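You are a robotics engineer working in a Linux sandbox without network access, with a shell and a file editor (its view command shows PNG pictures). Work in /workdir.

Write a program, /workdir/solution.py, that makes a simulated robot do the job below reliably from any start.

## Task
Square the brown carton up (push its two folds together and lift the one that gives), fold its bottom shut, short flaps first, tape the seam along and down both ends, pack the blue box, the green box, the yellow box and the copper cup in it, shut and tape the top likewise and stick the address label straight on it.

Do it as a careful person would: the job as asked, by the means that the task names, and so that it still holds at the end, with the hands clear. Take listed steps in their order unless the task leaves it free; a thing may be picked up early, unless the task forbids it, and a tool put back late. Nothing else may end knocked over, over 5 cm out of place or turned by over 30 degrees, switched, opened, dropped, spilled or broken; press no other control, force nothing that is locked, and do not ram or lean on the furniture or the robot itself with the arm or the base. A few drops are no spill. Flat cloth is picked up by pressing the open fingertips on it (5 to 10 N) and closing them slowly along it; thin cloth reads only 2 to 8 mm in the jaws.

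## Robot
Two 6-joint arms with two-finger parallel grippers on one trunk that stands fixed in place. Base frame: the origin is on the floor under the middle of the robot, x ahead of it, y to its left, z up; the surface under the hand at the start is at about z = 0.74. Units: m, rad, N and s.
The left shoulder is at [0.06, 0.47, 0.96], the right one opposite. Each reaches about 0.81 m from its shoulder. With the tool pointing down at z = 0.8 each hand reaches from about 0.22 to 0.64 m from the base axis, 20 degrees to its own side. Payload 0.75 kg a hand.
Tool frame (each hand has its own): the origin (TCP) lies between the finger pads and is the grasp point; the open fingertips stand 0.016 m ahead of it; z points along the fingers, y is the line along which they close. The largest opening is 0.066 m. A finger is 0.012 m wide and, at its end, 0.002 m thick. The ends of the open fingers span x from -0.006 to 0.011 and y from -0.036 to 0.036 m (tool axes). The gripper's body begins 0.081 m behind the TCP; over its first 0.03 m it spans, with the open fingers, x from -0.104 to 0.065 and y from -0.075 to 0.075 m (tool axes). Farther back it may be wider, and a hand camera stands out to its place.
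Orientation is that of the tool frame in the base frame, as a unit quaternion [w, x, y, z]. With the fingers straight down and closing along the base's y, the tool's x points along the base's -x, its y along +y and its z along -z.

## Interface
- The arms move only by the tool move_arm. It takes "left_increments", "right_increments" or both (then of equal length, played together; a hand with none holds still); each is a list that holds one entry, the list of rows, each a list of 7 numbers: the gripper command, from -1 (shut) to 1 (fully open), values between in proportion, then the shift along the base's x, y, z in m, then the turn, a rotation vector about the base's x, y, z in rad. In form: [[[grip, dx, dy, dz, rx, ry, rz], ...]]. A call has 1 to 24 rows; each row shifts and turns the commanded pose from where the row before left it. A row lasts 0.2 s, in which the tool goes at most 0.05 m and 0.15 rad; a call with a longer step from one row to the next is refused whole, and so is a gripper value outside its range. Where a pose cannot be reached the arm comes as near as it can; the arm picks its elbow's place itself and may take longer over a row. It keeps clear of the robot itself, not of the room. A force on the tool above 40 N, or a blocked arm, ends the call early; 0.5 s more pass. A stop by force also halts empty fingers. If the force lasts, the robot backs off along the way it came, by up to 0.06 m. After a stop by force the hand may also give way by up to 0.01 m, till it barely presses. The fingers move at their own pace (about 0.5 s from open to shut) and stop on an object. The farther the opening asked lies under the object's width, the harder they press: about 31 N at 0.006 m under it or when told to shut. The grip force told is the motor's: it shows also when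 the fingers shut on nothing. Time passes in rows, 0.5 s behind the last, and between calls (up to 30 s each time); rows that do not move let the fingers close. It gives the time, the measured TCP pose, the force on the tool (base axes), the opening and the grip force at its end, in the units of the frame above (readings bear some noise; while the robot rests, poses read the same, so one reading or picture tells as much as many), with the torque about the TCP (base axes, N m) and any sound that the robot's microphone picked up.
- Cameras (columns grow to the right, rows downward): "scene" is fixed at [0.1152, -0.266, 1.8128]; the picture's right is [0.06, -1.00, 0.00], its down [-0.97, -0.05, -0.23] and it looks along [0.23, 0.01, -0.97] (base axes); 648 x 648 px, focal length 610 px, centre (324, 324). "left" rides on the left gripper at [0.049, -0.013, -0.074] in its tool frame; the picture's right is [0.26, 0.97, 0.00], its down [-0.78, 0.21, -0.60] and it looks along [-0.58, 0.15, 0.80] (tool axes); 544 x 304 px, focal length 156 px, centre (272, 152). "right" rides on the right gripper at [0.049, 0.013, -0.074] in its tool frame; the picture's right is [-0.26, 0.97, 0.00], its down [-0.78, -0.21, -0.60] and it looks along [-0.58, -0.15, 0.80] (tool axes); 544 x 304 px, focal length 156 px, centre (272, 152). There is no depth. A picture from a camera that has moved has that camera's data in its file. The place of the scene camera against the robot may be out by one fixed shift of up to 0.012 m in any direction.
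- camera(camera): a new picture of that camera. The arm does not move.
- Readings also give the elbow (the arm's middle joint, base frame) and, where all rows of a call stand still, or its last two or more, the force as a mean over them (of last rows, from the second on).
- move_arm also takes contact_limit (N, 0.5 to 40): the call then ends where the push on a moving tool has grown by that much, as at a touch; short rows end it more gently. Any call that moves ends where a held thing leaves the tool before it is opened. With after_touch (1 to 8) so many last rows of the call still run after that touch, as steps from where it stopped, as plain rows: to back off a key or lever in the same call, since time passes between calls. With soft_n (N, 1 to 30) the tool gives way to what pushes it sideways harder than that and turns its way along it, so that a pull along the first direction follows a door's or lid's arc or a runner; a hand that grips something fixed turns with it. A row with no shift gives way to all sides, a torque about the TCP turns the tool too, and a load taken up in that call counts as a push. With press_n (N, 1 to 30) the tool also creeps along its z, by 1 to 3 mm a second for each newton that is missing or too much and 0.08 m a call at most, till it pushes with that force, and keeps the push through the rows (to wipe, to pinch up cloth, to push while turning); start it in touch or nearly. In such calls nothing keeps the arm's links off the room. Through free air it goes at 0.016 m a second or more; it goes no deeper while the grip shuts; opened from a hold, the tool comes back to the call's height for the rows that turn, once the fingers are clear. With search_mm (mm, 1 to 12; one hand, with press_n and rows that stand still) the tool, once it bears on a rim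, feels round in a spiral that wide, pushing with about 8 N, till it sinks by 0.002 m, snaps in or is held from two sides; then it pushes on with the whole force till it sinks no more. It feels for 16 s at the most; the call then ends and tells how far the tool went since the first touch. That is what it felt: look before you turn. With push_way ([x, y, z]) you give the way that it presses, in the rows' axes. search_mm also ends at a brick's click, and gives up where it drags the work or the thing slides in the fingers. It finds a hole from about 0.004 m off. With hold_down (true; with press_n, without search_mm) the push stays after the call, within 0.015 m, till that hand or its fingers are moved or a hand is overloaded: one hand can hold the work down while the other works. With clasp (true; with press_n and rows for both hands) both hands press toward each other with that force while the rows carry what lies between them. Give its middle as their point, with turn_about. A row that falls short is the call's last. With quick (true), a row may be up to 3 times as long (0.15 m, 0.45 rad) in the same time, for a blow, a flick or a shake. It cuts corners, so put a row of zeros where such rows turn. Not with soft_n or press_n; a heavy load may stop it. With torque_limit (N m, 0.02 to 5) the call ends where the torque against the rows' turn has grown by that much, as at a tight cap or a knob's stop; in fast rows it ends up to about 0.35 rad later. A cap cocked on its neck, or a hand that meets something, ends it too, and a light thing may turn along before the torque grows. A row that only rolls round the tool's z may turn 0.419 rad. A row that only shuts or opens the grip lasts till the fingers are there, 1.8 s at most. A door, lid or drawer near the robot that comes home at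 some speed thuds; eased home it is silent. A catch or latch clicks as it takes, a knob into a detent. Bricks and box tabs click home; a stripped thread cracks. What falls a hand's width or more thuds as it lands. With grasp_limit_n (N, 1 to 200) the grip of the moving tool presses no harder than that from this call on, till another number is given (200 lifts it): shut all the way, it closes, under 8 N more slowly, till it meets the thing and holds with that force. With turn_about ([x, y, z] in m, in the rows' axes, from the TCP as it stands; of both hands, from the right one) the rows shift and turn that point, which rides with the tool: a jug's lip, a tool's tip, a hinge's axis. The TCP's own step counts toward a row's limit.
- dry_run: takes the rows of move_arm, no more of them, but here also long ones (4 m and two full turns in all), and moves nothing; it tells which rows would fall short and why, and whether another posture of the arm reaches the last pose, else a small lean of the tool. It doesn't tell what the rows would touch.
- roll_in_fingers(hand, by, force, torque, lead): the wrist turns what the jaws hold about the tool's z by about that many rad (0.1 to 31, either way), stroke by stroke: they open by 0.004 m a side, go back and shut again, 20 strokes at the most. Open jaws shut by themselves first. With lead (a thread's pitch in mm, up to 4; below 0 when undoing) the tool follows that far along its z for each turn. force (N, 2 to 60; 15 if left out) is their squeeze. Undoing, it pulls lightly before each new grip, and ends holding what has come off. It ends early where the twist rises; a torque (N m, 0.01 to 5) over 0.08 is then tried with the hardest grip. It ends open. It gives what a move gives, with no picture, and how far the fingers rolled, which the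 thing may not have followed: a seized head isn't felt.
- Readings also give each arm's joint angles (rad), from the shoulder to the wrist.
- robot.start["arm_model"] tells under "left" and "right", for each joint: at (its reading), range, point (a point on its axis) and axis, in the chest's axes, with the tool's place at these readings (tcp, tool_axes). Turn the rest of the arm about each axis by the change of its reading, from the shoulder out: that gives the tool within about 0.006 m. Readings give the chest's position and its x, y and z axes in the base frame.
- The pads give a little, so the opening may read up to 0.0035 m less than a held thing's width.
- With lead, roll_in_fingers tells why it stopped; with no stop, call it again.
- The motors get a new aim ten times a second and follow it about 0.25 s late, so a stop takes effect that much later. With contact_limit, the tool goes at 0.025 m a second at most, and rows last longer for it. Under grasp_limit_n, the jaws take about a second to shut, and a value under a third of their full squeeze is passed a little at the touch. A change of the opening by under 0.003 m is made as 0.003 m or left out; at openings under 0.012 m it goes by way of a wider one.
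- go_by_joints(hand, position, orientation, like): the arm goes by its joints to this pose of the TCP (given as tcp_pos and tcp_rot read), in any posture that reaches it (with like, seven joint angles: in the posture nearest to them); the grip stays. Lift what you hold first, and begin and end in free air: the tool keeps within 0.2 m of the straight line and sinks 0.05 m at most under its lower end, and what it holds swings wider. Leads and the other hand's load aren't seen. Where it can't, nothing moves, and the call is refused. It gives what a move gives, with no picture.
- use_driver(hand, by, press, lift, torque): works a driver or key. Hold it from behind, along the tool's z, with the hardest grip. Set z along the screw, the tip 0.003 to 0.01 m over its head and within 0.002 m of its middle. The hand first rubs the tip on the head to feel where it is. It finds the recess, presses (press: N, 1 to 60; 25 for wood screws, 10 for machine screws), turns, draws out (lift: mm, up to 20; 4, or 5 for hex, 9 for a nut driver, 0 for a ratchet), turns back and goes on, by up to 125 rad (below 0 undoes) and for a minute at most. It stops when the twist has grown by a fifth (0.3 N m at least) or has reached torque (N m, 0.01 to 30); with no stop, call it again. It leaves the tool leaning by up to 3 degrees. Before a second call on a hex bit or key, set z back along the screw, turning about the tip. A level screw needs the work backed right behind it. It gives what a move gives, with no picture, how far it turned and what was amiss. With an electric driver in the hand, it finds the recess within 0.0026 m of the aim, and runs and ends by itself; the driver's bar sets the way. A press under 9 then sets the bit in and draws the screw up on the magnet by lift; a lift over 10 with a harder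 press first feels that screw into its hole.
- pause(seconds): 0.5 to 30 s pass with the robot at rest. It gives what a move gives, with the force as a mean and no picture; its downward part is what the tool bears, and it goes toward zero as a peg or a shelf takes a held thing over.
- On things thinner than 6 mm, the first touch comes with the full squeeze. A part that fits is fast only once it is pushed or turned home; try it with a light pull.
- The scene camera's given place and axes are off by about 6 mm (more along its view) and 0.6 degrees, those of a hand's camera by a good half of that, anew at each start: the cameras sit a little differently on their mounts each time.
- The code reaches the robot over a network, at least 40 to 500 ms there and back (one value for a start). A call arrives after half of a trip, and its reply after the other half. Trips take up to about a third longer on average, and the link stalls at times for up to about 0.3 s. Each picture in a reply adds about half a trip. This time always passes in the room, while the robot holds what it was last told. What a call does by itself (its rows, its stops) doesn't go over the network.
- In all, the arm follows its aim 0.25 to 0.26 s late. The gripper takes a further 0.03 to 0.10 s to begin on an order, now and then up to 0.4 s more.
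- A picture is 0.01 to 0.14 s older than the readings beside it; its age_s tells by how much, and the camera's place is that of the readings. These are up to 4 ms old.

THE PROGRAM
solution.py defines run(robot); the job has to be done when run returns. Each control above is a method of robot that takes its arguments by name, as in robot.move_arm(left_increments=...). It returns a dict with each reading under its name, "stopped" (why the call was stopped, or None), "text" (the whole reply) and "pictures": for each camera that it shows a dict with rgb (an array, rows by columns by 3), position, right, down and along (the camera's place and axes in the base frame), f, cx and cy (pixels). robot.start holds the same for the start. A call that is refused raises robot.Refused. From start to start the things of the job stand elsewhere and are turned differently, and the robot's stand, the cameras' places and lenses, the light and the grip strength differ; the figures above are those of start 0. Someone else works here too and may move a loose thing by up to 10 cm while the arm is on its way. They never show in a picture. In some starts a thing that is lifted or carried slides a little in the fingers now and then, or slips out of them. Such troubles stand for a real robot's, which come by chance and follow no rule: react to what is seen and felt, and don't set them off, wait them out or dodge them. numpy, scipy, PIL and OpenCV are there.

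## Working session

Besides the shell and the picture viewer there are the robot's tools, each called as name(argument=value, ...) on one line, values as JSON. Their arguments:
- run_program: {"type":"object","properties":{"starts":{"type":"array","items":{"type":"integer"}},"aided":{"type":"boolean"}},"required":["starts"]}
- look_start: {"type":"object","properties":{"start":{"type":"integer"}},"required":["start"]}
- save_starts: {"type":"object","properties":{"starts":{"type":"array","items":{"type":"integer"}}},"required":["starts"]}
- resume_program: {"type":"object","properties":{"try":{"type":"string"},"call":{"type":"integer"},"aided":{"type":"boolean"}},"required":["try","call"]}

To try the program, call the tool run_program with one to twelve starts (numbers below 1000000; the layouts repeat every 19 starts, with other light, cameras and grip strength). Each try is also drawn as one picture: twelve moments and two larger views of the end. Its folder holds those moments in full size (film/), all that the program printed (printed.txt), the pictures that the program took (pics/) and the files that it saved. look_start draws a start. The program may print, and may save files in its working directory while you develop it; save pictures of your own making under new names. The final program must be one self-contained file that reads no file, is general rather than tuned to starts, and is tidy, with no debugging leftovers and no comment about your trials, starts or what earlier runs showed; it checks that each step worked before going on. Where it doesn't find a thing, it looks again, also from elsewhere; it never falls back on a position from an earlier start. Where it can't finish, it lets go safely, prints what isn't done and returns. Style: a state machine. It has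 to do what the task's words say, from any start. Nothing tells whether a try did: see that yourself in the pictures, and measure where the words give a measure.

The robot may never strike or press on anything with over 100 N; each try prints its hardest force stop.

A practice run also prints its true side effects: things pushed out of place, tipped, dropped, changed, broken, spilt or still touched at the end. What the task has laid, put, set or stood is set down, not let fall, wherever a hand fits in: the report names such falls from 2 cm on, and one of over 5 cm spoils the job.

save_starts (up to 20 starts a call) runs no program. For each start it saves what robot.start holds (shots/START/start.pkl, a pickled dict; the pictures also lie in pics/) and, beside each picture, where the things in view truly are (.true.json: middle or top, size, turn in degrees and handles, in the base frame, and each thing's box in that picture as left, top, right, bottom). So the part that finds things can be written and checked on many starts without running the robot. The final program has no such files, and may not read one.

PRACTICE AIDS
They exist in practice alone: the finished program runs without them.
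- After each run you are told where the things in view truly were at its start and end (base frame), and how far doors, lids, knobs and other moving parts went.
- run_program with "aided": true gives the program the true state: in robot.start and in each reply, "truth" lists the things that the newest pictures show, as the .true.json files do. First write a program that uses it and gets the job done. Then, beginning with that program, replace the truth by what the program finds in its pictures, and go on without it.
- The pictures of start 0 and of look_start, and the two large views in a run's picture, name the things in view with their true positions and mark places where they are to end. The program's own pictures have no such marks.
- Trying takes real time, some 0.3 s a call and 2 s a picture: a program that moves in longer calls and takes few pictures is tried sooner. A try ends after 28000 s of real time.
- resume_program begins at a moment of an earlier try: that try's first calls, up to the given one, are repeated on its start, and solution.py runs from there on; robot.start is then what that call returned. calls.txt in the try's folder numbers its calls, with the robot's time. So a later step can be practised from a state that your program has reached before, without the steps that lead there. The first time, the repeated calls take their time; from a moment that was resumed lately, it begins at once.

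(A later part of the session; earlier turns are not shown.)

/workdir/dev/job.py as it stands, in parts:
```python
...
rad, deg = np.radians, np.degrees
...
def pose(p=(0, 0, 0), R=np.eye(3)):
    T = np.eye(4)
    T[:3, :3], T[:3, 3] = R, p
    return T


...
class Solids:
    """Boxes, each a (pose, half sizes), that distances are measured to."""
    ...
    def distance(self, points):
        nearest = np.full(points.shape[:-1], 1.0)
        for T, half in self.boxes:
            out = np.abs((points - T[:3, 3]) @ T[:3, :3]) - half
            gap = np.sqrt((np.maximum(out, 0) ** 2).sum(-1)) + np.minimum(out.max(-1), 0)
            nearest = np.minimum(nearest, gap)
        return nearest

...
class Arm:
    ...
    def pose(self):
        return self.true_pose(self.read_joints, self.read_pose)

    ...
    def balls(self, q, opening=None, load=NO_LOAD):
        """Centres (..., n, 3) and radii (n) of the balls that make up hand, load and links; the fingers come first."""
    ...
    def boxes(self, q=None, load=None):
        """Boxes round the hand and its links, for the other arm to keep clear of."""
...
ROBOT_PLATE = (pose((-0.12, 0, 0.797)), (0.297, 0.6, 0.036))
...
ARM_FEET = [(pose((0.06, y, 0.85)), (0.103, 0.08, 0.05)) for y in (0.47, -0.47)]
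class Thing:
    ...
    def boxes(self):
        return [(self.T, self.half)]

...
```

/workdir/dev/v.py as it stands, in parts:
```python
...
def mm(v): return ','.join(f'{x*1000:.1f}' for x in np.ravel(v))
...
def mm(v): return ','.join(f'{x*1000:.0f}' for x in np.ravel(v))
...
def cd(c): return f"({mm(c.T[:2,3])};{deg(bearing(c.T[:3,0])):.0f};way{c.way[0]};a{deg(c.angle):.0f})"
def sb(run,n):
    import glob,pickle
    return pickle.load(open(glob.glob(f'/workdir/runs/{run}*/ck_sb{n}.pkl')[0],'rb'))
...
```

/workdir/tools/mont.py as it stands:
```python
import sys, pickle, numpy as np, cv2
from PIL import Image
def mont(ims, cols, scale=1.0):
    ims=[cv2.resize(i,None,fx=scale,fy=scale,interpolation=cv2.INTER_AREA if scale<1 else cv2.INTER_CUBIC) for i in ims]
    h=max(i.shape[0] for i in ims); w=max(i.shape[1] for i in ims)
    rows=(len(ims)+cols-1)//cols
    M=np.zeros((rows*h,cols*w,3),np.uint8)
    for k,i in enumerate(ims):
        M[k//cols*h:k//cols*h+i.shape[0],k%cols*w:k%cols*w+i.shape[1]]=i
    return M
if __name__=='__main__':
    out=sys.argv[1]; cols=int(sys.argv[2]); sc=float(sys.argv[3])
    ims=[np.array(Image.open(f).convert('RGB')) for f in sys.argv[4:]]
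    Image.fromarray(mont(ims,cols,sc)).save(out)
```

```bash
cd /workdir && tools/py - <<'E'
from v import *
import job as J
for n in (284,295):
    j,n,truth,V=sb('162_start104',n); w=j.bench; a=w.body.right; print(cd(w.carton),'tip',mm(a.tip),'z',a.pose[:3,2].round(2),'x',a.pose[:3,0].round(2),'q',deg(a.joints).round(),'off',deg(a.offsets).round(1),'L',deg(w.body.left.joints).round())
    c,r=a.balls(a.joints); d=Solids([ROBOT_PLATE]).distance(c)-r; i=d.argmin(); print('plate',mm(d[i]),i,mm(c[i]),'other',mm((Solids(w.body.left.boxes()).distance(c)-r).min()),'feet',mm((Solids(ARM_FEET).distance(c)-r).min()))
    H=c[:len(c)-9]; print('self',mm((Solids(a.boxes()[-2:]).distance(H)-r[:len(H)])[20:].min()))
E
grep -n "^28[1-4]\b" runs/162_start104/calls.txt | cut -c1-400; sed -n 1,48p src/80_label.py
```

```text
(348,-93;-94;way90;a93) tip 84,-501,1183 z [ 0.56 -0.43 -0.71] x [-0.63  0.35 -0.7 ] q [-33. -77. 110.  -3. 102.  -4.] off [ 0.6 -0.1  0.1 -1.2 -1.3 -2.6] L [-35. -34. 110.   2. 105.   0.]
plate 131 56 -57,-395,1024 other 630 feet 65
self -57
(348,-93;-94;way90;a93) tip 85,-499,1185 z [ 0.56 -0.43 -0.71] x [-0.63  0.34 -0.7 ] q [-34. -76. 110.  -3. 102.  -5.] off [ 0.6 -0.1  0.1 -1.2 -1.3 -2.6] L [-35. -34. 110.   2. 105.   0.]
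plate 131 56 -56,-393,1024 other 625 feet 65
self -57
281:281 425.2 s camera
282:282 429.3 s camera
283:283 435.8 s move_arm
284:284 439.1 s move_arm
# ---------------------------------------------------------------- labelling

# The fingertips hold the label this far from its middle; it goes on the top this far from the seam, towards the front.
LABEL_HELD, LABEL_ASIDE = 0.044, 0.028
LABEL_OPENING, LETTING_GO = 0.03, 0.012
LABEL_DROOP = rad(14)


def label_place(carton):
    """Where the label is to lie; its x points to the end that the left hand holds."""
    frame = carton.seam_frame
    return moved(frame @ pose(Z * CARD / 2, turn(Z * math.pi)), carton.T[:3, 1] * -LABEL_ASIDE)


def laying_path(place, grip):
    """The label's far end touches first; the hand comes down on an arc round it, lets go and draws back."""
    length = LABEL_HALF[0] + LABEL_HELD
    shifts = [Z * height - X * 0.55 * min(height, 0.06) ** 2 / length for height in (0.1, 0.06, 0.04, 0.02, 0.006)]
    return [place @ moved(grip, shift) for shift in shifts + [(0, 0, 0.01), (0.03, 0, 0.012), (0.06, 0, 0.06)]]


def plan_label(arm, feeder, carton, solids):
    """How the hand takes the label off the feeder by its end, and how it lays it on the carton."""
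    grips, costs = [], []
    for tilt, skew, flip in itertools.product(rad([26, 33, 40]), rad([0, 15, -15, 30, -30]), (1, -1)):
        grips.append(tips_at(X * LABEL_HELD, turn(-Y * tilt) @ turn(Z * skew) @ axes(-X, y=flip * Z)))
        costs.append(tilt - rad(26) + 0.5 * abs(skew))
    shifts = (0.04, 0, 0.04), (0.035, 0, 0), (0, 0, 0), (0.02, 0, 0.03), (0.04, 0, 0.14)
    taking = np.array([[feeder.label @ moved(grip, shift) for shift in shifts] for grip in grips])
    laying = np.array([laying_path(label_place(carton), grip) for grip in grips])
    costs = np.where(arm.hand_gap(laying, Solids(carton.boxes()), 0).min(1) > 0.002, costs, np.inf)
    plans = []
    for way in (False, True):
        scores = np.minimum(*(arm.rate(paths, solids, LABEL_OPENING, (way,))[0] for paths in (taking, laying))) - costs
        i = np.argmax(scores)
        plans.append([arm.choose(paths[i:i + 1], costs[i], solids, LABEL_OPENING, (way,)) for paths in (taking, laying)])
    return max(plans, key=least_score)


def plan_dab(arm, point, solids, opening):
    """How the fingertips come down on a point, side by side across the label."""
    paths, costs = [], []
    for way, tilt in itertools.product((0, math.pi), rad([0, 12, -12, 24, -24])):
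        paths.append([point @ tips_at(Z * height, leaning(heading(way), tilt)) for height in (0.025, 0.006)])
        costs.append(abs(tilt))
    return arm.choose(paths, np.array(costs), solids, opening, ways=(False,))
```

View /workdir/runs/162_start104/p_sb284.png

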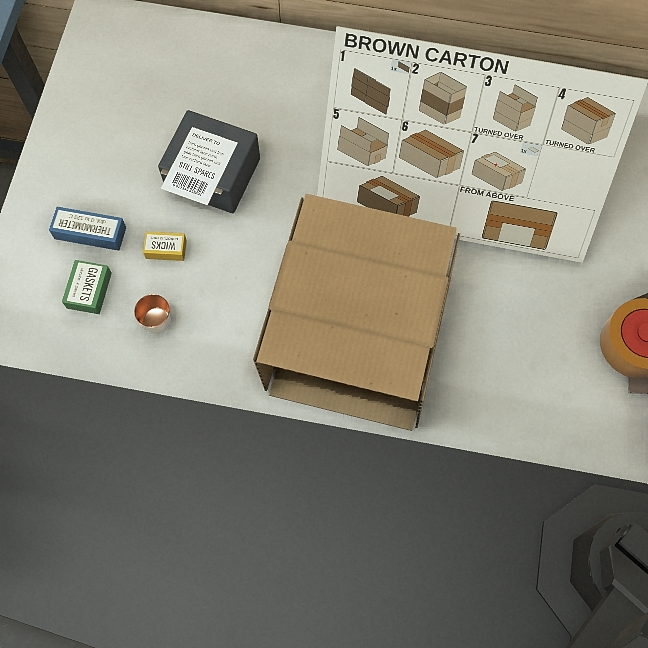

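```bash
cd /workdir && awk '/^566 tape/,/^984 pack/' runs/162_start106/log.txt | grep -v "seen C" | cut -c1-260 | head -50; echo; awk '/^1159 tape/,/^1643 label/' runs/162_start95/log.txt | grep -v "seen C" | cut -c1-260 | head -50
```

```text
566 tape
   look 581 57,-138,53 ln1 tl0 sw47 true y -129 (c -2,5,0) aside 0
   look 585 144,6,48 ln-9 tl2 sw48 true y 9 (c -7,3,2) aside 0
   look 590 135,-1,-50 ln-26 tl-1 sw48 true y 6 (c -6,5,2) aside 0
    594 ['heard: rip']
    610 ['heard: rip']
   look 614 137,-4,-9 ln-25 tl-2 sw44 true y -0 (c -6,4,2) aside 9
   look 623 134,9,36 ln-22 tl1 sw45 true y 9 (c -6,2,3) aside 9
   look 629 106,11,9 ln-4 tl1 sw45 true y 12 (c -6,1,3) aside 9
    630 ['heard: rip']
   look 633 77,10,9 ln-5 tl0 sw45 true y 10 (c -6,1,3) aside 9
    634 ['heard: rip, rip']
   look 637 47,8,10 ln-5 tl-0 sw45 true y 7 (c -6,-0,2) aside 9
    638 ['heard: rip']
   look 641 19,9,11 ln-5 tl0 sw45 true y 7 (c -6,-1,1) aside 9
    647 ['heard: rip']
   look 650 17,11,12 ln-5 tl1 sw45 true y 7 (c -5,-2,0) aside 9
    651 ['heard: rip']
   look 654 -9,8,12 ln-5 tl-0 sw45 true y 4 (c -6,-3,0) aside 9
    655 ['heard: rip']
   look 658 -36,14,11 ln-4 tl1 sw46 true y 5 (c -4,-6,1) aside 9
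    659 ['heard: rip, rip']
   look 662 -69,5,13 ln-6 tl-1 sw44 true y -2 (c -1,-4,-0) aside 9
    663 ['heard: rip']
   look 666 -94,12,12 ln-5 tl1 sw45 true y 3 (c -3,-6,1) aside 9
   look 674 -137,5,27 ln72 tl1 sw44 true y 1 (c -3,-10,8) aside 9
    681 ['heard: rip']
   look 684 -123,10,0 ln73 tl0 sw43 true y 6 (c -3,-10,5) aside 9
    689 ['heard: snap']
690 return_gun
707 check_tape
   tape 0 scene ###########################
   tape 0 left ..........................
   tape 1 right ##########################
725 fold_long
741 fetch_gun
758 tape
  SETBACK 764 the tape gun is not seen in the hand ['tape', 'set_swing', 'watch_gun']
  ! 773 move_arm  ['right hand out of reach, approached as far as the arm can: row 1 (row 1: joint 5 at its end (1 is at the shoulder); short by 0.011 m and 0.017 rad)']
773 return_gun
789 check_tape
   tape 2 scene ###########################
   tape 2 left ..........................
   tape 3 right ##########################
809 fold_long
824 fetch_gun
841 tape
   look 857 62,-138,54 ln1 tl-1 sw47 true y -131 (c -2,3,1) aside 0
   look 861 145,7,47 ln-9 tl2 sw48 true y 9 (c -7,3,3) aside 0
   look 866 136,-3,-48 ln-25 tl1 sw47 true y -2 (c -7,3,2) aside 0

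1159 tape
   look 1172 61,-130,37 ln-1 tl-1 sw46 true y -129 (c -4,1,-1) aside 0
   look 1176 141,1,41 ln-10 tl-0 sw46 true y -2 (c -4,-1,0) aside 0
   look 1181 132,-2,-50 ln-26 tl-0 sw46 true y -4 (c -1,-2,1) aside 0
    1185 ['heard: rip']
    1187 ['heard: rip, rip']
   look 1193 145,3,31 ln-18 tl2 sw47 true y -1 (c -2,-2,-0) aside 0
   look 1200 96,5,12 ln-7 tl0 sw45 true y 5 (c -3,-1,-1) aside 0
   look 1204 78,4,12 ln-5 tl1 sw45 true y 5 (c -3,0,-0) aside 0
    1205 ['heard: rip']
   look 1208 52,3,12 ln-4 tl-0 sw45 true y 6 (c -3,2,-1) aside 0
    1209 ['heard: rip, rip']
   look 1212 21,1,12 ln-5 tl0 sw46 true y 1 (c -5,0,-1) aside 0
   look 1221 16,-2,12 ln-6 tl0 sw46 true y -1 (c -4,2,-0) aside 0
    1222 ['heard: rip']
   look 1225 -10,-2,12 ln-5 tl-0 sw45 true y 1 (c -4,2,0) aside 0
    1226 ['heard: rip, rip']
   look 1229 -37,0,11 ln-5 tl0 sw46 true y 2 (c -4,2,1) aside 0
    1230 ['heard: rip']
   look 1233 -68,6,11 ln-5 tl2 sw47 true y 3 (c -3,1,1) aside 0
    1234 ['heard: rip, rip']
   look 1237 -99,2,12 ln-6 tl1 sw47 true y -4 (c -1,-0,0) aside 0
   look 1245 -133,-10,25 ln74 tl-3 sw45 true y -10 (c 0,-2,4) aside 0
   look 1253 -116,2,6 ln72 tl0 sw45 true y 6 (c 5,0,6) aside 0
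    1254 ['heard: rip, rip']
    1255 ['heard: snap']
1258 return_gun
1277 check_tape
   tape 2 scene ###########################
   tape 2 left .................#########
   tape 3 right ##########################
1297 fold_long
1314 fetch_gun
1327 tape
   look 1342 64,-144,49 ln0 tl-5 sw41 true y -142 (c -3,2,-1) aside 0
   look 1346 138,3,48 ln-10 tl1 sw42 true y 1 (c -2,0,-0) aside 0
   look 1351 136,0,-47 ln-25 tl-0 sw41 true y -2 (c -1,-1,-0) aside 0
    1355 ['heard: rip']
    1357 ['heard: rip']
   look 1363 144,-0,30 ln-19 tl1 sw41 true y -1 (c -0,0,0) aside 0
   look 1370 99,6,13 ln-6 tl1 sw41 true y 4 (c -4,-1,-1) aside 0
    1371 ['heard: rip, rip']
   look 1374 76,4,13 ln-5 tl1 sw40 true y 0 (c -3,-1,-1) aside 0
    1375 ['heard: rip']
   look 1378 52,1,12 ln-4 tl0 sw41 true y 0 (c -4,0,-1) aside 0
    1379 ['heard: rip, rip']
   look 1382 20,-1,12 ln-5 tl-0 sw41 true y -4 (c -3,0,-0) aside 0
   look 1392 18,-6,13 ln-6 tl-0 sw40 true y -4 (c -4,1,-1) aside 0
    1393 ['heard: rip']
   look 1396 -10,0,12 ln-5 tl0 sw41 true y 1 (c -4,2,-0) aside 0
```

```bash
cd /workdir && cat src/65_taping.py
```

```text
# ---------------------------------------------------------------- taping

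GUN_GRIP = pose((-0.092, HANDLE[1], 0.006), axes(-Z, x=X))
GUN_PIVOT = vec(0.003, 0, 0.013)
GUN_NOSE = vec(0.1535, 0, -0.029)
GUN_OPENING, BRACE_OPENING = 0.05, 0.03
# The gun swings nose down between the fingers, by this much when it is right for taping.
GUN_SWING = rad(46)
GUN_BALLS = np.array([(x, HANDLE[1], 0, 0.016) for x in (-0.14, -0.11, -0.08, -0.05)]
                     + [(*ROLL + heading(angle) * 0.026, 0.034) for angle in rad(range(0, 360, 45))]
                     + [(0.11, -0.03, 0, 0.03)] + [(*ROLLER + Z * z, 0.015) for z in (-0.015, 0.015)])
# Places of the roller: along the seam, over it, and how far the gun leans the way it goes.
WALL_LEAN, END_LEAN, TAB = -25, 72, 0.04
ON_WALL, ON_TOP = HALF_LENGTH + 0.012, CARD / 2 + 0.012
UP_THE_WALL = [(ON_WALL + 0.015, 0.05, -10), (ON_WALL, -TAB - 0.008, WALL_LEAN), (ON_WALL, -0.004, WALL_LEAN)]
ONTO_THE_TOP = (ON_WALL + 0.006, 0.035, -22)
ALONG_THE_TOP = [(along, ON_TOP, -5) for along in np.linspace(0.106, -0.094, 8)]
OVER_THE_END = [(-0.11, 0.035, 20), (-ON_WALL - 0.01, 0.028, END_LEAN), (-ON_WALL - 0.01, 0.012, END_LEAN)]
DOWN_THE_WALL = [(-ON_WALL, 0.003, END_LEAN), (-ON_WALL, -TAB - 0.015, END_LEAN - 7)]
CUT_OFF = [(-ON_WALL - 0.025, -0.035, 45), (-ON_WALL - 0.045, 0.055, 20), (-0.1, 0.08, 0)]
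# The roller's push; how far it may stray from its aim; its aims beside the seam, should the tape not take.
ROLLING, OFF_SEAM, ASIDES = 8, 0.008, (0.009, -0.009, 0)


def gun_in_hand(swing):
    return swung(np.linalg.inv(GUN_GRIP), GUN_PIVOT, -Y * swing)


ANY_HOLD = [gun_in_hand(swing) for swing in rad(range(30, 111, 10))]


def gun_balls(hold):
    return np.column_stack([apply(hold, GUN_BALLS[:, :3]), GUN_BALLS[:, 3]])


def roller_pose(frame, hold, along, height, lean):
    """The tool pose that has the roller at a place in the seam's frame."""
    R = turn(-Y * rad(lean)) @ axes(-Y, x=-Z)
    return frame @ pose(vec(along, 0, height) - R @ ROLLER, R) @ np.linalg.inv(hold)


def plan_gun(arm, gun, solids):
    """How the hand takes the gun by its handle and raises it, its nose on the table till it hangs."""
    paths, costs = [], []
    for skew, share, lean in itertools.product(rad([0, 5, -5, 10, -10, 15, -15]), (0, 0.2, 0.4, 0.7), rad([0, 8, 16])):
        T, path = swung(gun.T, apply(gun.T, GUN_GRIP[:3, 3]), Z * skew), []
        for rise in rad([0, 5, 15, 30, 44]):
            tool = swung(T @ GUN_GRIP, apply(T, GUN_NOSE), T[:3, 1] * rise)
            path.append(swung(tool, tool[:3, 3], T[:3, 1] * (max(lean - rise / 2, 0) - rise * (1 + share))))
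        paths.append([moved(path[0], Z * 0.07), *path, moved(path[-1], Z * 0.13 - T[:3, 0] * 0.02)])
        costs.append(2 * abs(skew) + 0.3 * share + 0.5 * lean)
    return arm.choose(paths, np.array(costs), solids, GUN_OPENING, ways=(False,))


def plan_taping(body, carton, solids, lenient=False):
    """The way of the gun, and how the left hand braces the carton from the side while the gun passes."""
    frame, hold, paths, costs = carton.seam_frame, gun_in_hand(GUN_SWING), [], []
    path = [roller_pose(frame, hold, *place) for place in (
        *UP_THE_WALL, ONTO_THE_TOP, *ALONG_THE_TOP, *OVER_THE_END, DOWN_THE_WALL[0], (-ON_WALL, -TAB, END_LEAN), *CUT_OFF)]
    taping = body.right.choose([path], 0, solids, 2 * HANDLE_HALF[1], ways=(False,), load=gun_balls(hold))
    if taping is None and not lenient:
        return {body.right: None}
    passing = Solids(box for q in body.right.inverse(np.array(path[8:]), False)[0] for box in body.right.boxes(q, gun_balls(hold)))
    for along, skew, tilt in itertools.product((-0.06, -0.035, -0.01), rad([-45, -55, -65]), rad([55, 68])):
        down = frame @ tips_at(vec(along, 0.06, 0.006), leaning(heading(skew), tilt))
        paths.append([moved(down, Z * 0.04), down])
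        costs.append(0.2 * (tilt - rad(55)) + 2 * abs(along + 0.035))
    return {body.right: taping, body.left: body.left.choose(paths, np.array(costs), solids + passing.boxes, BRACE_OPENING)}


def swing_of(hold):
    return math.atan2(hold[2, 0], hold[0, 0])


def holds_gun(arm):
    return -0.005 < arm.width - 2 * HANDLE_HALF[1] < 0.01


def gun_knob(gun, arm):
    return pose_knob(gun, "T", arm.pose, (0.008, 0.002, 0.008, 0.05, 0.15, 0.05))


def watch_gun(bench, guesses=(), view=None):
    """How the gun sits in the right hand, as its camera shows."""
    arm, gun, fits = bench.body.right, Gun(), []
    if not holds_gun(arm):
        raise Setback("the tape gun is not between the fingers")
    view = view or bench.look(arm)
    for guess in list(guesses) or [bench.gun.hold]:
        gun.T = arm.pose @ guess
        adjust([view], [gun], [gun_knob(gun, arm)], reaches=(16, 8, 4, 3))
        fits.append((view.agreement(gun, [])[0], np.linalg.inv(arm.pose) @ gun.T))
    share, hold = max(fits, key=lambda fit: fit[0])
    if share < 0.4:
        raise Setback("the tape gun is not seen in the hand")
    bench.gun.hold, arm.load = hold, gun_balls(hold)
    return hold


def take_gun(bench):
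    body, arm, gun = bench.body, bench.body.right, bench.gun
    for looked in (False, True):
        choice = plan_gun(arm, gun, bench.solids(gun))
        if choice is None:
            raise Setback("the tape gun is out of reach")
        body.reach(arm, choice, GUN_OPENING, bench.solids())
        if not looked and not bench.locate(gun, bench.look(arm)):
            raise Setback("the tape gun is not where it was")
    body.go({arm: moved(choice.poses[1], Z * 0.035)}, fix=2, within=0.002)
    body.go({arm: choice.poses[1]}, pace=0.012, fix=2, within=0.002)
    body.grip(arm, 0)
    if not holds_gun(arm):
        raise Setback("the tape gun is not between the fingers")
    gun.home, gun.T, arm.load = gun.T if gun.home is None else gun.home, None, gun_balls(gun_in_hand(rad(75)))
    body.go({arm: list(choice.poses[2:])}, pace=0.015)
    watch_gun(bench, ANY_HOLD)


def set_swing(bench):
    """Turn the gun between the fingers to the angle for taping: the hand tilts while the carton's near wall holds the nose back."""
    body, arm = bench.body, bench.body.right

    def beside_wall(swing, gap, height):
        hold = swung(bench.gun.hold, GUN_PIVOT, Y * (swing_of(bench.gun.hold) - swing))
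        return roller_pose(bench.carton.seam_frame @ pose(Y * (GUN_NOSE[2] - HALF_WIDTH - gap)), hold, 0.06, height, 0)

    body.travel(arm, arm.inverse(beside_wall(rad(70), 0.04, 0.04), False)[0], bench.solids(), gently=True)
    swing = swing_of(watch_gun(bench, ANY_HOLD))
    bench.glance()
    body.go({arm: [beside_wall(swing, 0.03, 0.03), beside_wall(swing, 0.015, -0.025)]}, pace=0.01, spin=0.05, fix=1, within=0.003)
    wanted = GUN_SWING
    for _ in range(3):
        body.go({arm: beside_wall(wanted, 0, -0.025)}, pace=0.006, spin=0.04, fix=1, within=0.003)
        swing = swing_of(watch_gun(bench, ANY_HOLD))
        if swing < GUN_SWING + rad(3):
            break
        wanted -= min(swing - GUN_SWING, rad(6))
    body.go({arm: [beside_wall(swing, 0.02, -0.02), beside_wall(swing, 0.025, 0.05)]}, pace=0.01, spin=0.05)


def lay_gun(bench):
    """Lay the gun back where it was."""
    body, arm, gun = bench.body, bench.body.right, Gun()
    gun.T = bench.gun.home
    choice = plan_gun(arm, gun, bench.solids())
    if choice is None:
        raise Setback("the tape gun's place is out of reach")
    body.travel(arm, choice.joints[-1], bench.solids(), gently=True)
    for _ in range(4):
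        nose = (arm.pose @ watch_gun(bench, ANY_HOLD))[:3, 0]
        steep = math.atan2(-nose[2], nose @ gun.T[:3, 0])
        if steep < rad(78):
            break
        body.go({arm: swung(arm.aim, arm.tip, gun.T[:3, 1] * (rad(72) - steep))}, spin=0.04)
    for T in choice.poses[-2:0:-1]:
        body.move({arm: T}, pace=0.012, fix=1, within=0.004)
    bench.gun.T, arm.load = gun.T, NO_LOAD
    body.grip(arm, GUN_OPENING)
    body.go({arm: choice.poses[0]}, fix=1, within=0.005)


def tape_shows(view, carton, line):
    """For the points of a line in the seam's frame, whether the stronger colour of the tape is seen there."""
    points = line + np.array([-0.055, -0.008, 0.008, 0.055])[:, None, None] * Y
    colour = sample(view.hsv[..., 1], view.project(apply(carton.seam_frame, points)))
    return colour[1:3].mean(0) > np.median(colour[[0, 3]]) + 0.06


def seam_is_taped(view, carton):
    return carton.shut and tape_shows(view, carton, np.linspace((-0.104, 0, 0), (0.104, 0, 0), 27)).mean() > 0.9


def tab_length(bench, arm):
    """How far the tape reaches down the end wall that is on the side of this arm."""
    frame, end = bench.carton.seam_frame, X * arm.sign
    view = bench.peek(arm, apply(frame, end * HALF_LENGTH - Z * 0.03), frame[:3, :3] @ end)
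    bench.park(arm)
    depths = np.arange(0.008, 0.06, 0.002)
    shows = tape_shows(view, bench.carton, end * HALF_LENGTH - depths[:, None] * Z)
    return depths[0] + 0.002 * np.count_nonzero(np.cumsum(~shows) < 3)


class Strip:
    """One strip of tape, up one end wall, along the seam and down the other, laid while the left hand holds the flaps.
    The tape sticks where the roller presses on the seam, which is heard as a rip; between two such places it may span 5 cm."""

    def __init__(self, bench):
        self.bench, self.body, self.arm = bench, bench.body, bench.body.right
        self.frame = self.stray = None
        self.asides, self.aside = itertools.cycle(ASIDES), 0.0
        self.twist, self.misses = rad(9), 0

    def look(self):
        """Find the carton and the gun anew, in the same views: both give way under the roller's push."""
        bench, arm, gun = self.bench, self.arm, Gun()
        views = [bench.look(), bench.look(self.body.left), bench.look(arm)]
        gun.T = arm.pose @ watch_gun(bench, view=views[-1])
        knobs = [pose_knob(view, "error", pose(), [0.002] * 3 + [0.01] * 3) for view in views[1:]]
        adjust(views, [gun, bench.carton], knobs + [gun_knob(gun, arm), table_knob(bench.carton), *bench.carton_knobs()], reaches=(10, 6, 4, 3))
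        self.frame, bench.gun.hold = bench.carton.seam_frame, np.linalg.inv(arm.pose) @ gun.T
        self.stray = apply(np.linalg.inv(self.frame) @ gun.T, ROLLER)[1] - self.aside

    def at(self, place, shift=np.zeros(3)):
        return moved(roller_pose(self.frame @ pose(Y * self.aside), self.bench.gun.hold, *place), shift)

    def rips(self):
        heard, self.body.heard = self.body.heard, []
        if "snap" in heard:
            raise Setback("the tape has parted")
        return heard.count("rip")

    def try_aside(self):
        self.aside, self.misses = next(self.asides), self.misses + 1
        if self.misses > 2 * len(ASIDES):
            raise Setback("the tape does not take")

    def press(self, way, goals, wait):
        if not self.body.press(self.arm, way, ROLLING, goals, wait=wait, hold_down=True):
            raise Setback("the tape gun met something")

    def lift(self, way):
        self.body.go({self.arm: moved(self.arm.aim, -way * 0.018)}, pace=0.006, fix=1, within=0.005)
        self.look()

    def land(self, way, place):
        """Set the roller down. If it jumps off the seam as it lands, the next attempt allows for that."""
        shift = -way * 0.008
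        for attempts_left in (2, 1, 0):
            self.body.go({self.arm: self.at(place, shift)}, pace=0.005, spin=0.05, fix=2, within=0.002)
            self.press(way, [], 8)
            self.look()
            if abs(self.stray) < OFF_SEAM or not attempts_left or "snap" in self.body.heard:
                return
            shift = shift - self.frame[:3, 1] * np.clip(self.stray, -0.012, 0.012)
            self.lift(way)

    def roll(self, places):
        """Roll on along the top. Where the tape has not run for two stretches, go back and aim a little aside."""
        here = stuck = 0
        while here + 1 < len(places):
            if here - stuck > 1:
                self.try_aside()
                here, self.stray = stuck, np.inf
            if abs(self.stray) > OFF_SEAM:
                self.lift(-Z)
                self.land(-Z, places[here])
            here += 1
            self.press(-Z, [self.at(places[here])], 2)
            self.look()
            stuck = here if self.rips() else stuck

    def twist_on(self, place):
        """The gun is too springy sideways to be pushed on the wall by a shift; the hand twists it on. True at a rip."""
        T = self.at(place)
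        for twist in np.arange(self.twist, self.twist + rad(10), rad(1.5)):
            self.body.go({self.arm: swung(T, T[:3, 3], self.frame[:3, 1] * min(twist, rad(20)))}, pace=0.004, spin=0.03)
            self.body.call("pause", seconds=0.5)
            if self.rips():
                self.twist = twist + rad(1.5)
                return True
        return False

    def up_the_wall(self):
        body, arm = self.body, self.arm
        self.look()
        body.travel(arm, arm.inverse(self.at(UP_THE_WALL[0]), False)[0], self.bench.solids(), gently=True)
        self.look()
        body.heard, touching = [], False
        for place in UP_THE_WALL[1:]:
            while not (touching and self.twist_on(place)):
                if touching:
                    self.try_aside()
                body.go({arm: self.at(place, self.frame[:3, 0] * 0.012)}, pace=0.008, spin=0.05, fix=1, within=0.003)
                self.look()
                body.go({arm: self.at(place, self.frame[:3, 0] * 0.006)}, pace=0.005, fix=2, within=0.002)
                touching = True
        body.go({arm: self.at(ONTO_THE_TOP)}, pace=0.004, spin=0.04, fix=1, within=0.004)

    def along_the_top(self):
        body, left = self.body, self.body.left
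        self.look()
        self.land(-Z, ALONG_THE_TOP[0])
        self.roll(ALONG_THE_TOP[:4])
        brace = plan_taping(body, self.bench.carton, self.bench.solids(self.bench.carton), lenient=True)[left]
        if brace is None:
            raise Setback("the left hand cannot brace the carton")
        body.go({left: moved(left.aim, Z * 0.05)}, pace=0.01)
        left.opening = BRACE_OPENING
        body.go({left: brace.poses[0]}, fix=1, within=0.003)
        body.go({left: brace.poses[1]}, pace=0.01, fix=2, within=0.002)
        body.press(left, -Z, HOLDING_DOWN, wait=10, hold_down=True)
        self.look()
        self.roll(ALONG_THE_TOP[3:])

    def down_the_wall(self):
        body, arm = self.body, self.arm
        body.go({arm: moved(arm.aim, Z * 0.035)}, pace=0.008)
        body.go({arm: [self.at(place) for place in OVER_THE_END[:2]]}, pace=0.006, spin=0.05, fix=1, within=0.003)
        self.look()
        body.go({arm: self.at(OVER_THE_END[2])}, pace=0.006, fix=2, within=0.002)
        self.rips()
        self.land(self.frame[:3, 0], DOWN_THE_WALL[0])
        if "snap" not in body.heard:
            self.press(self.frame[:3, 0], [self.at(DOWN_THE_WALL[1])], 2)

    def cut(self):
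        """Draw the gun away till the tape parts on its blade."""
        body, arm = self.body, self.arm
        body.go({arm: [self.at(place) for place in CUT_OFF]}, pace=0.006, spin=0.05)
        if "snap" not in body.heard:
            body.move({arm: moved(arm.aim, Z * 0.06)}, pace=0.008)
        body.go({body.left: moved(body.left.aim, Z * 0.05)}, pace=0.01)
```

```bash
cd /workdir && grep -h "  tape [0-9]\|check_tape$" runs/162_start106/log.txt runs/162_start95/log.txt | grep -v scene | awk '/check_tape/{printf "\n%s",$1;next}{printf " %s:%s",$2,$4}'; echo; grep -n "^def tab_log" -A12 dev/h.py | cut -c1-250; ls runs/162_start106 | grep -i "tape\|tab" | tr '\n' ' '; grep -n "def peek" -A18 src/50_bench.py
```

```text
707 0:.......................... 1:##########################
789 2:.......................... 3:##########################
964 4:#########................. 5:##########################
1803 6:.......................... 7:##########################
1970 8:.......................... 9:##########################
2112 10:.......................... 11:##########################
2280 12:########################## 13:##########################
577 0:########################## 1:##########################
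1277 2:.................######### 3:##########################
1449 4:#######..........######### 5:##########################
1625 6:########################## 7:##########################
129:def tab_log():
130-    ts=J.tape_shows
131-    def shows(view,carton,line):
132-        r=ts(view,carton,line); k=len([f for f in __import__('os').listdir('.') if f.startswith('p_tab')]); log('   tape',k,view.camera.name,''.join('#' if x else '.' for x in r))
133-        if view.camera.arm:
134-            P=np.array([[(line[0][0],a,-d) for a in np.arange(-.08,.08,.001)] for d in np.arange(-.01,.11,.001)])
135-            im=(sample(view.rgb,view.project(apply(carton.seam_frame,P)))*330).clip(0,255).astype(np.uint8); im[10::10,:6]=255; Image.fromarray(im).save(f'p_tab{k}.png')
136-        return r
137-    J.tape_shows=shows
138-
139-def acts_log():
140-    import os
141-    def wrapf(n):
p_tab0.png p_tab1.png p_tab10.png p_tab11.png p_tab12.png p_tab13.png p_tab2.png p_tab3.png p_tab4.png p_tab5.png p_tab6.png p_tab7.png p_tab8.png p_tab9.png 187:    def peek(self, arm, target, facing=Z):
188-        """Look at a point of a surface that faces some way with a hand's camera, from a place chosen by chance."""
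189-        solids = self.solids()
190-        for _ in range(1000):
191-            way = heading(bearing(target - arm.shoulder) + CHANCE.uniform(-1.6, 1.6))
192-            R = leaning(way, CHANCE.uniform(0, 0.9)) @ turn(Z * CHANCE.uniform(-1.5, 1.5))
193-            sight = R @ unit(vec(-0.3, 0, 1))
194-            T = pose(target + sight * CHANCE.uniform(0.14, 0.26) / min(sight[2], -0.5), R)
195-            seen_from = unit((T @ self.cameras[arm].mount)[:3, 3] - target) if facing is not Z else Z
196-            choice = seen_from @ facing > 0.45 and arm.choose(T[None, None], np.zeros(1), solids, FULL_OPENING)
197-            if choice and choice.score > 0.6:
198-                try:
199-                    self.body.travel(arm, choice.joints[0], solids)
200-                except Setback:
201-                    continue
202-                self.body.grip(arm, FULL_OPENING)
203-                return self.look(arm)
204-        raise Setback(f"the {arm.side} camera has no place to look from")
205-
```

```bash
cd /workdir && tools/py tools/mont.py view/a.png 6 1.3 runs/162_start106/p_tab{0,2,4,6,8,10,12,13}.png runs/162_start95/p_tab{0,2,4,6}.png; awk '/^1682 tape/,/^1785 ret/' runs/162_start106/log.txt | head -9 | cut -c1-90; awk '/^2158 tape/,/^2261 ret/' runs/162_start106/log.txt | head -9 | cut -c1-90
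```

```text
1682 tape
   look 1698 61,-130,47 ln-0 tl1 sw47 true y -130 (c -7,0,1) aside 0
   look 1702 145,10,53 ln-9 tl2 sw49 true y 5 (c -7,-3,1) aside 0
   look 1706 138,-4,-49 ln-24 tl-2 sw47 true y -3 (c -6,-1,1) aside 0
    1712 ['heard: rip']
    1714 ['heard: rip']
   look 1720 145,9,32 ln-18 tl2 sw48 true y 3 (c -6,-3,1) aside 0
    1724 ['heard: rip']
   look 1727 97,0,11 ln-7 tl1 sw47 true y -4 (c -6,-3,2) aside 0
2158 tape
   look 2173 60,-132,50 ln-0 tl0 sw48 true y -138 (c -4,-2,0) aside 0
   look 2177 146,4,48 ln-9 tl1 sw49 true y -3 (c -5,-3,1) aside 0
   look 2182 138,-2,-47 ln-25 tl-2 sw47 true y -3 (c -7,-0,1) aside 0
    2188 ['heard: rip']
    2190 ['heard: rip']
   look 2196 143,11,33 ln-19 tl3 sw49 true y 5 (c -6,-2,1) aside 0
    2199 ['heard: rip']
   look 2202 96,-2,10 ln-7 tl0 sw48 true y -3 (c -7,-0,2) aside 0
```

View /workdir/view/a.png

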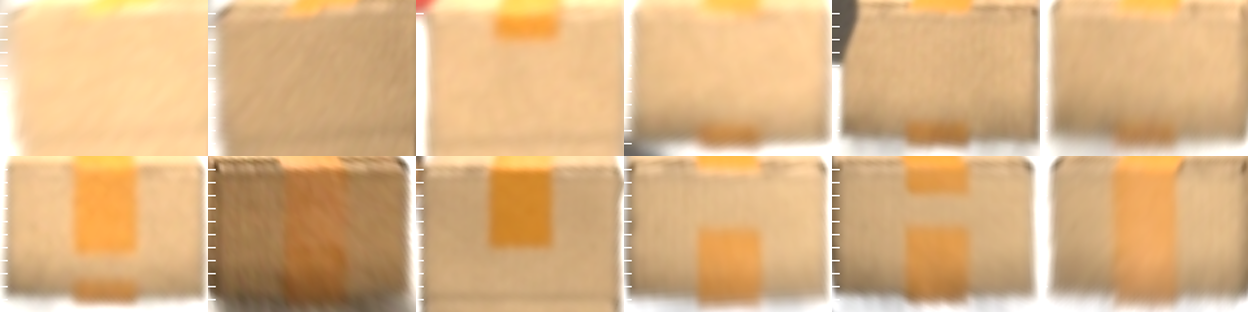

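```bash
cd /workdir; wc -l src/*.py
```

```text
    13 src/00_head.py
   131 src/10_geometry.py
   230 src/20_arm.py
   184 src/30_body.py
   243 src/40_things.py
   210 src/45_seeing.py
   259 src/50_bench.py
   224 src/55_items.py
   203 src/58_squaring.py
   229 src/60_turning.py
    87 src/62_flaps.py
   312 src/65_taping.py
    78 src/70_packing.py
   112 src/80_label.py
   207 src/90_job.py
  2722 total
```

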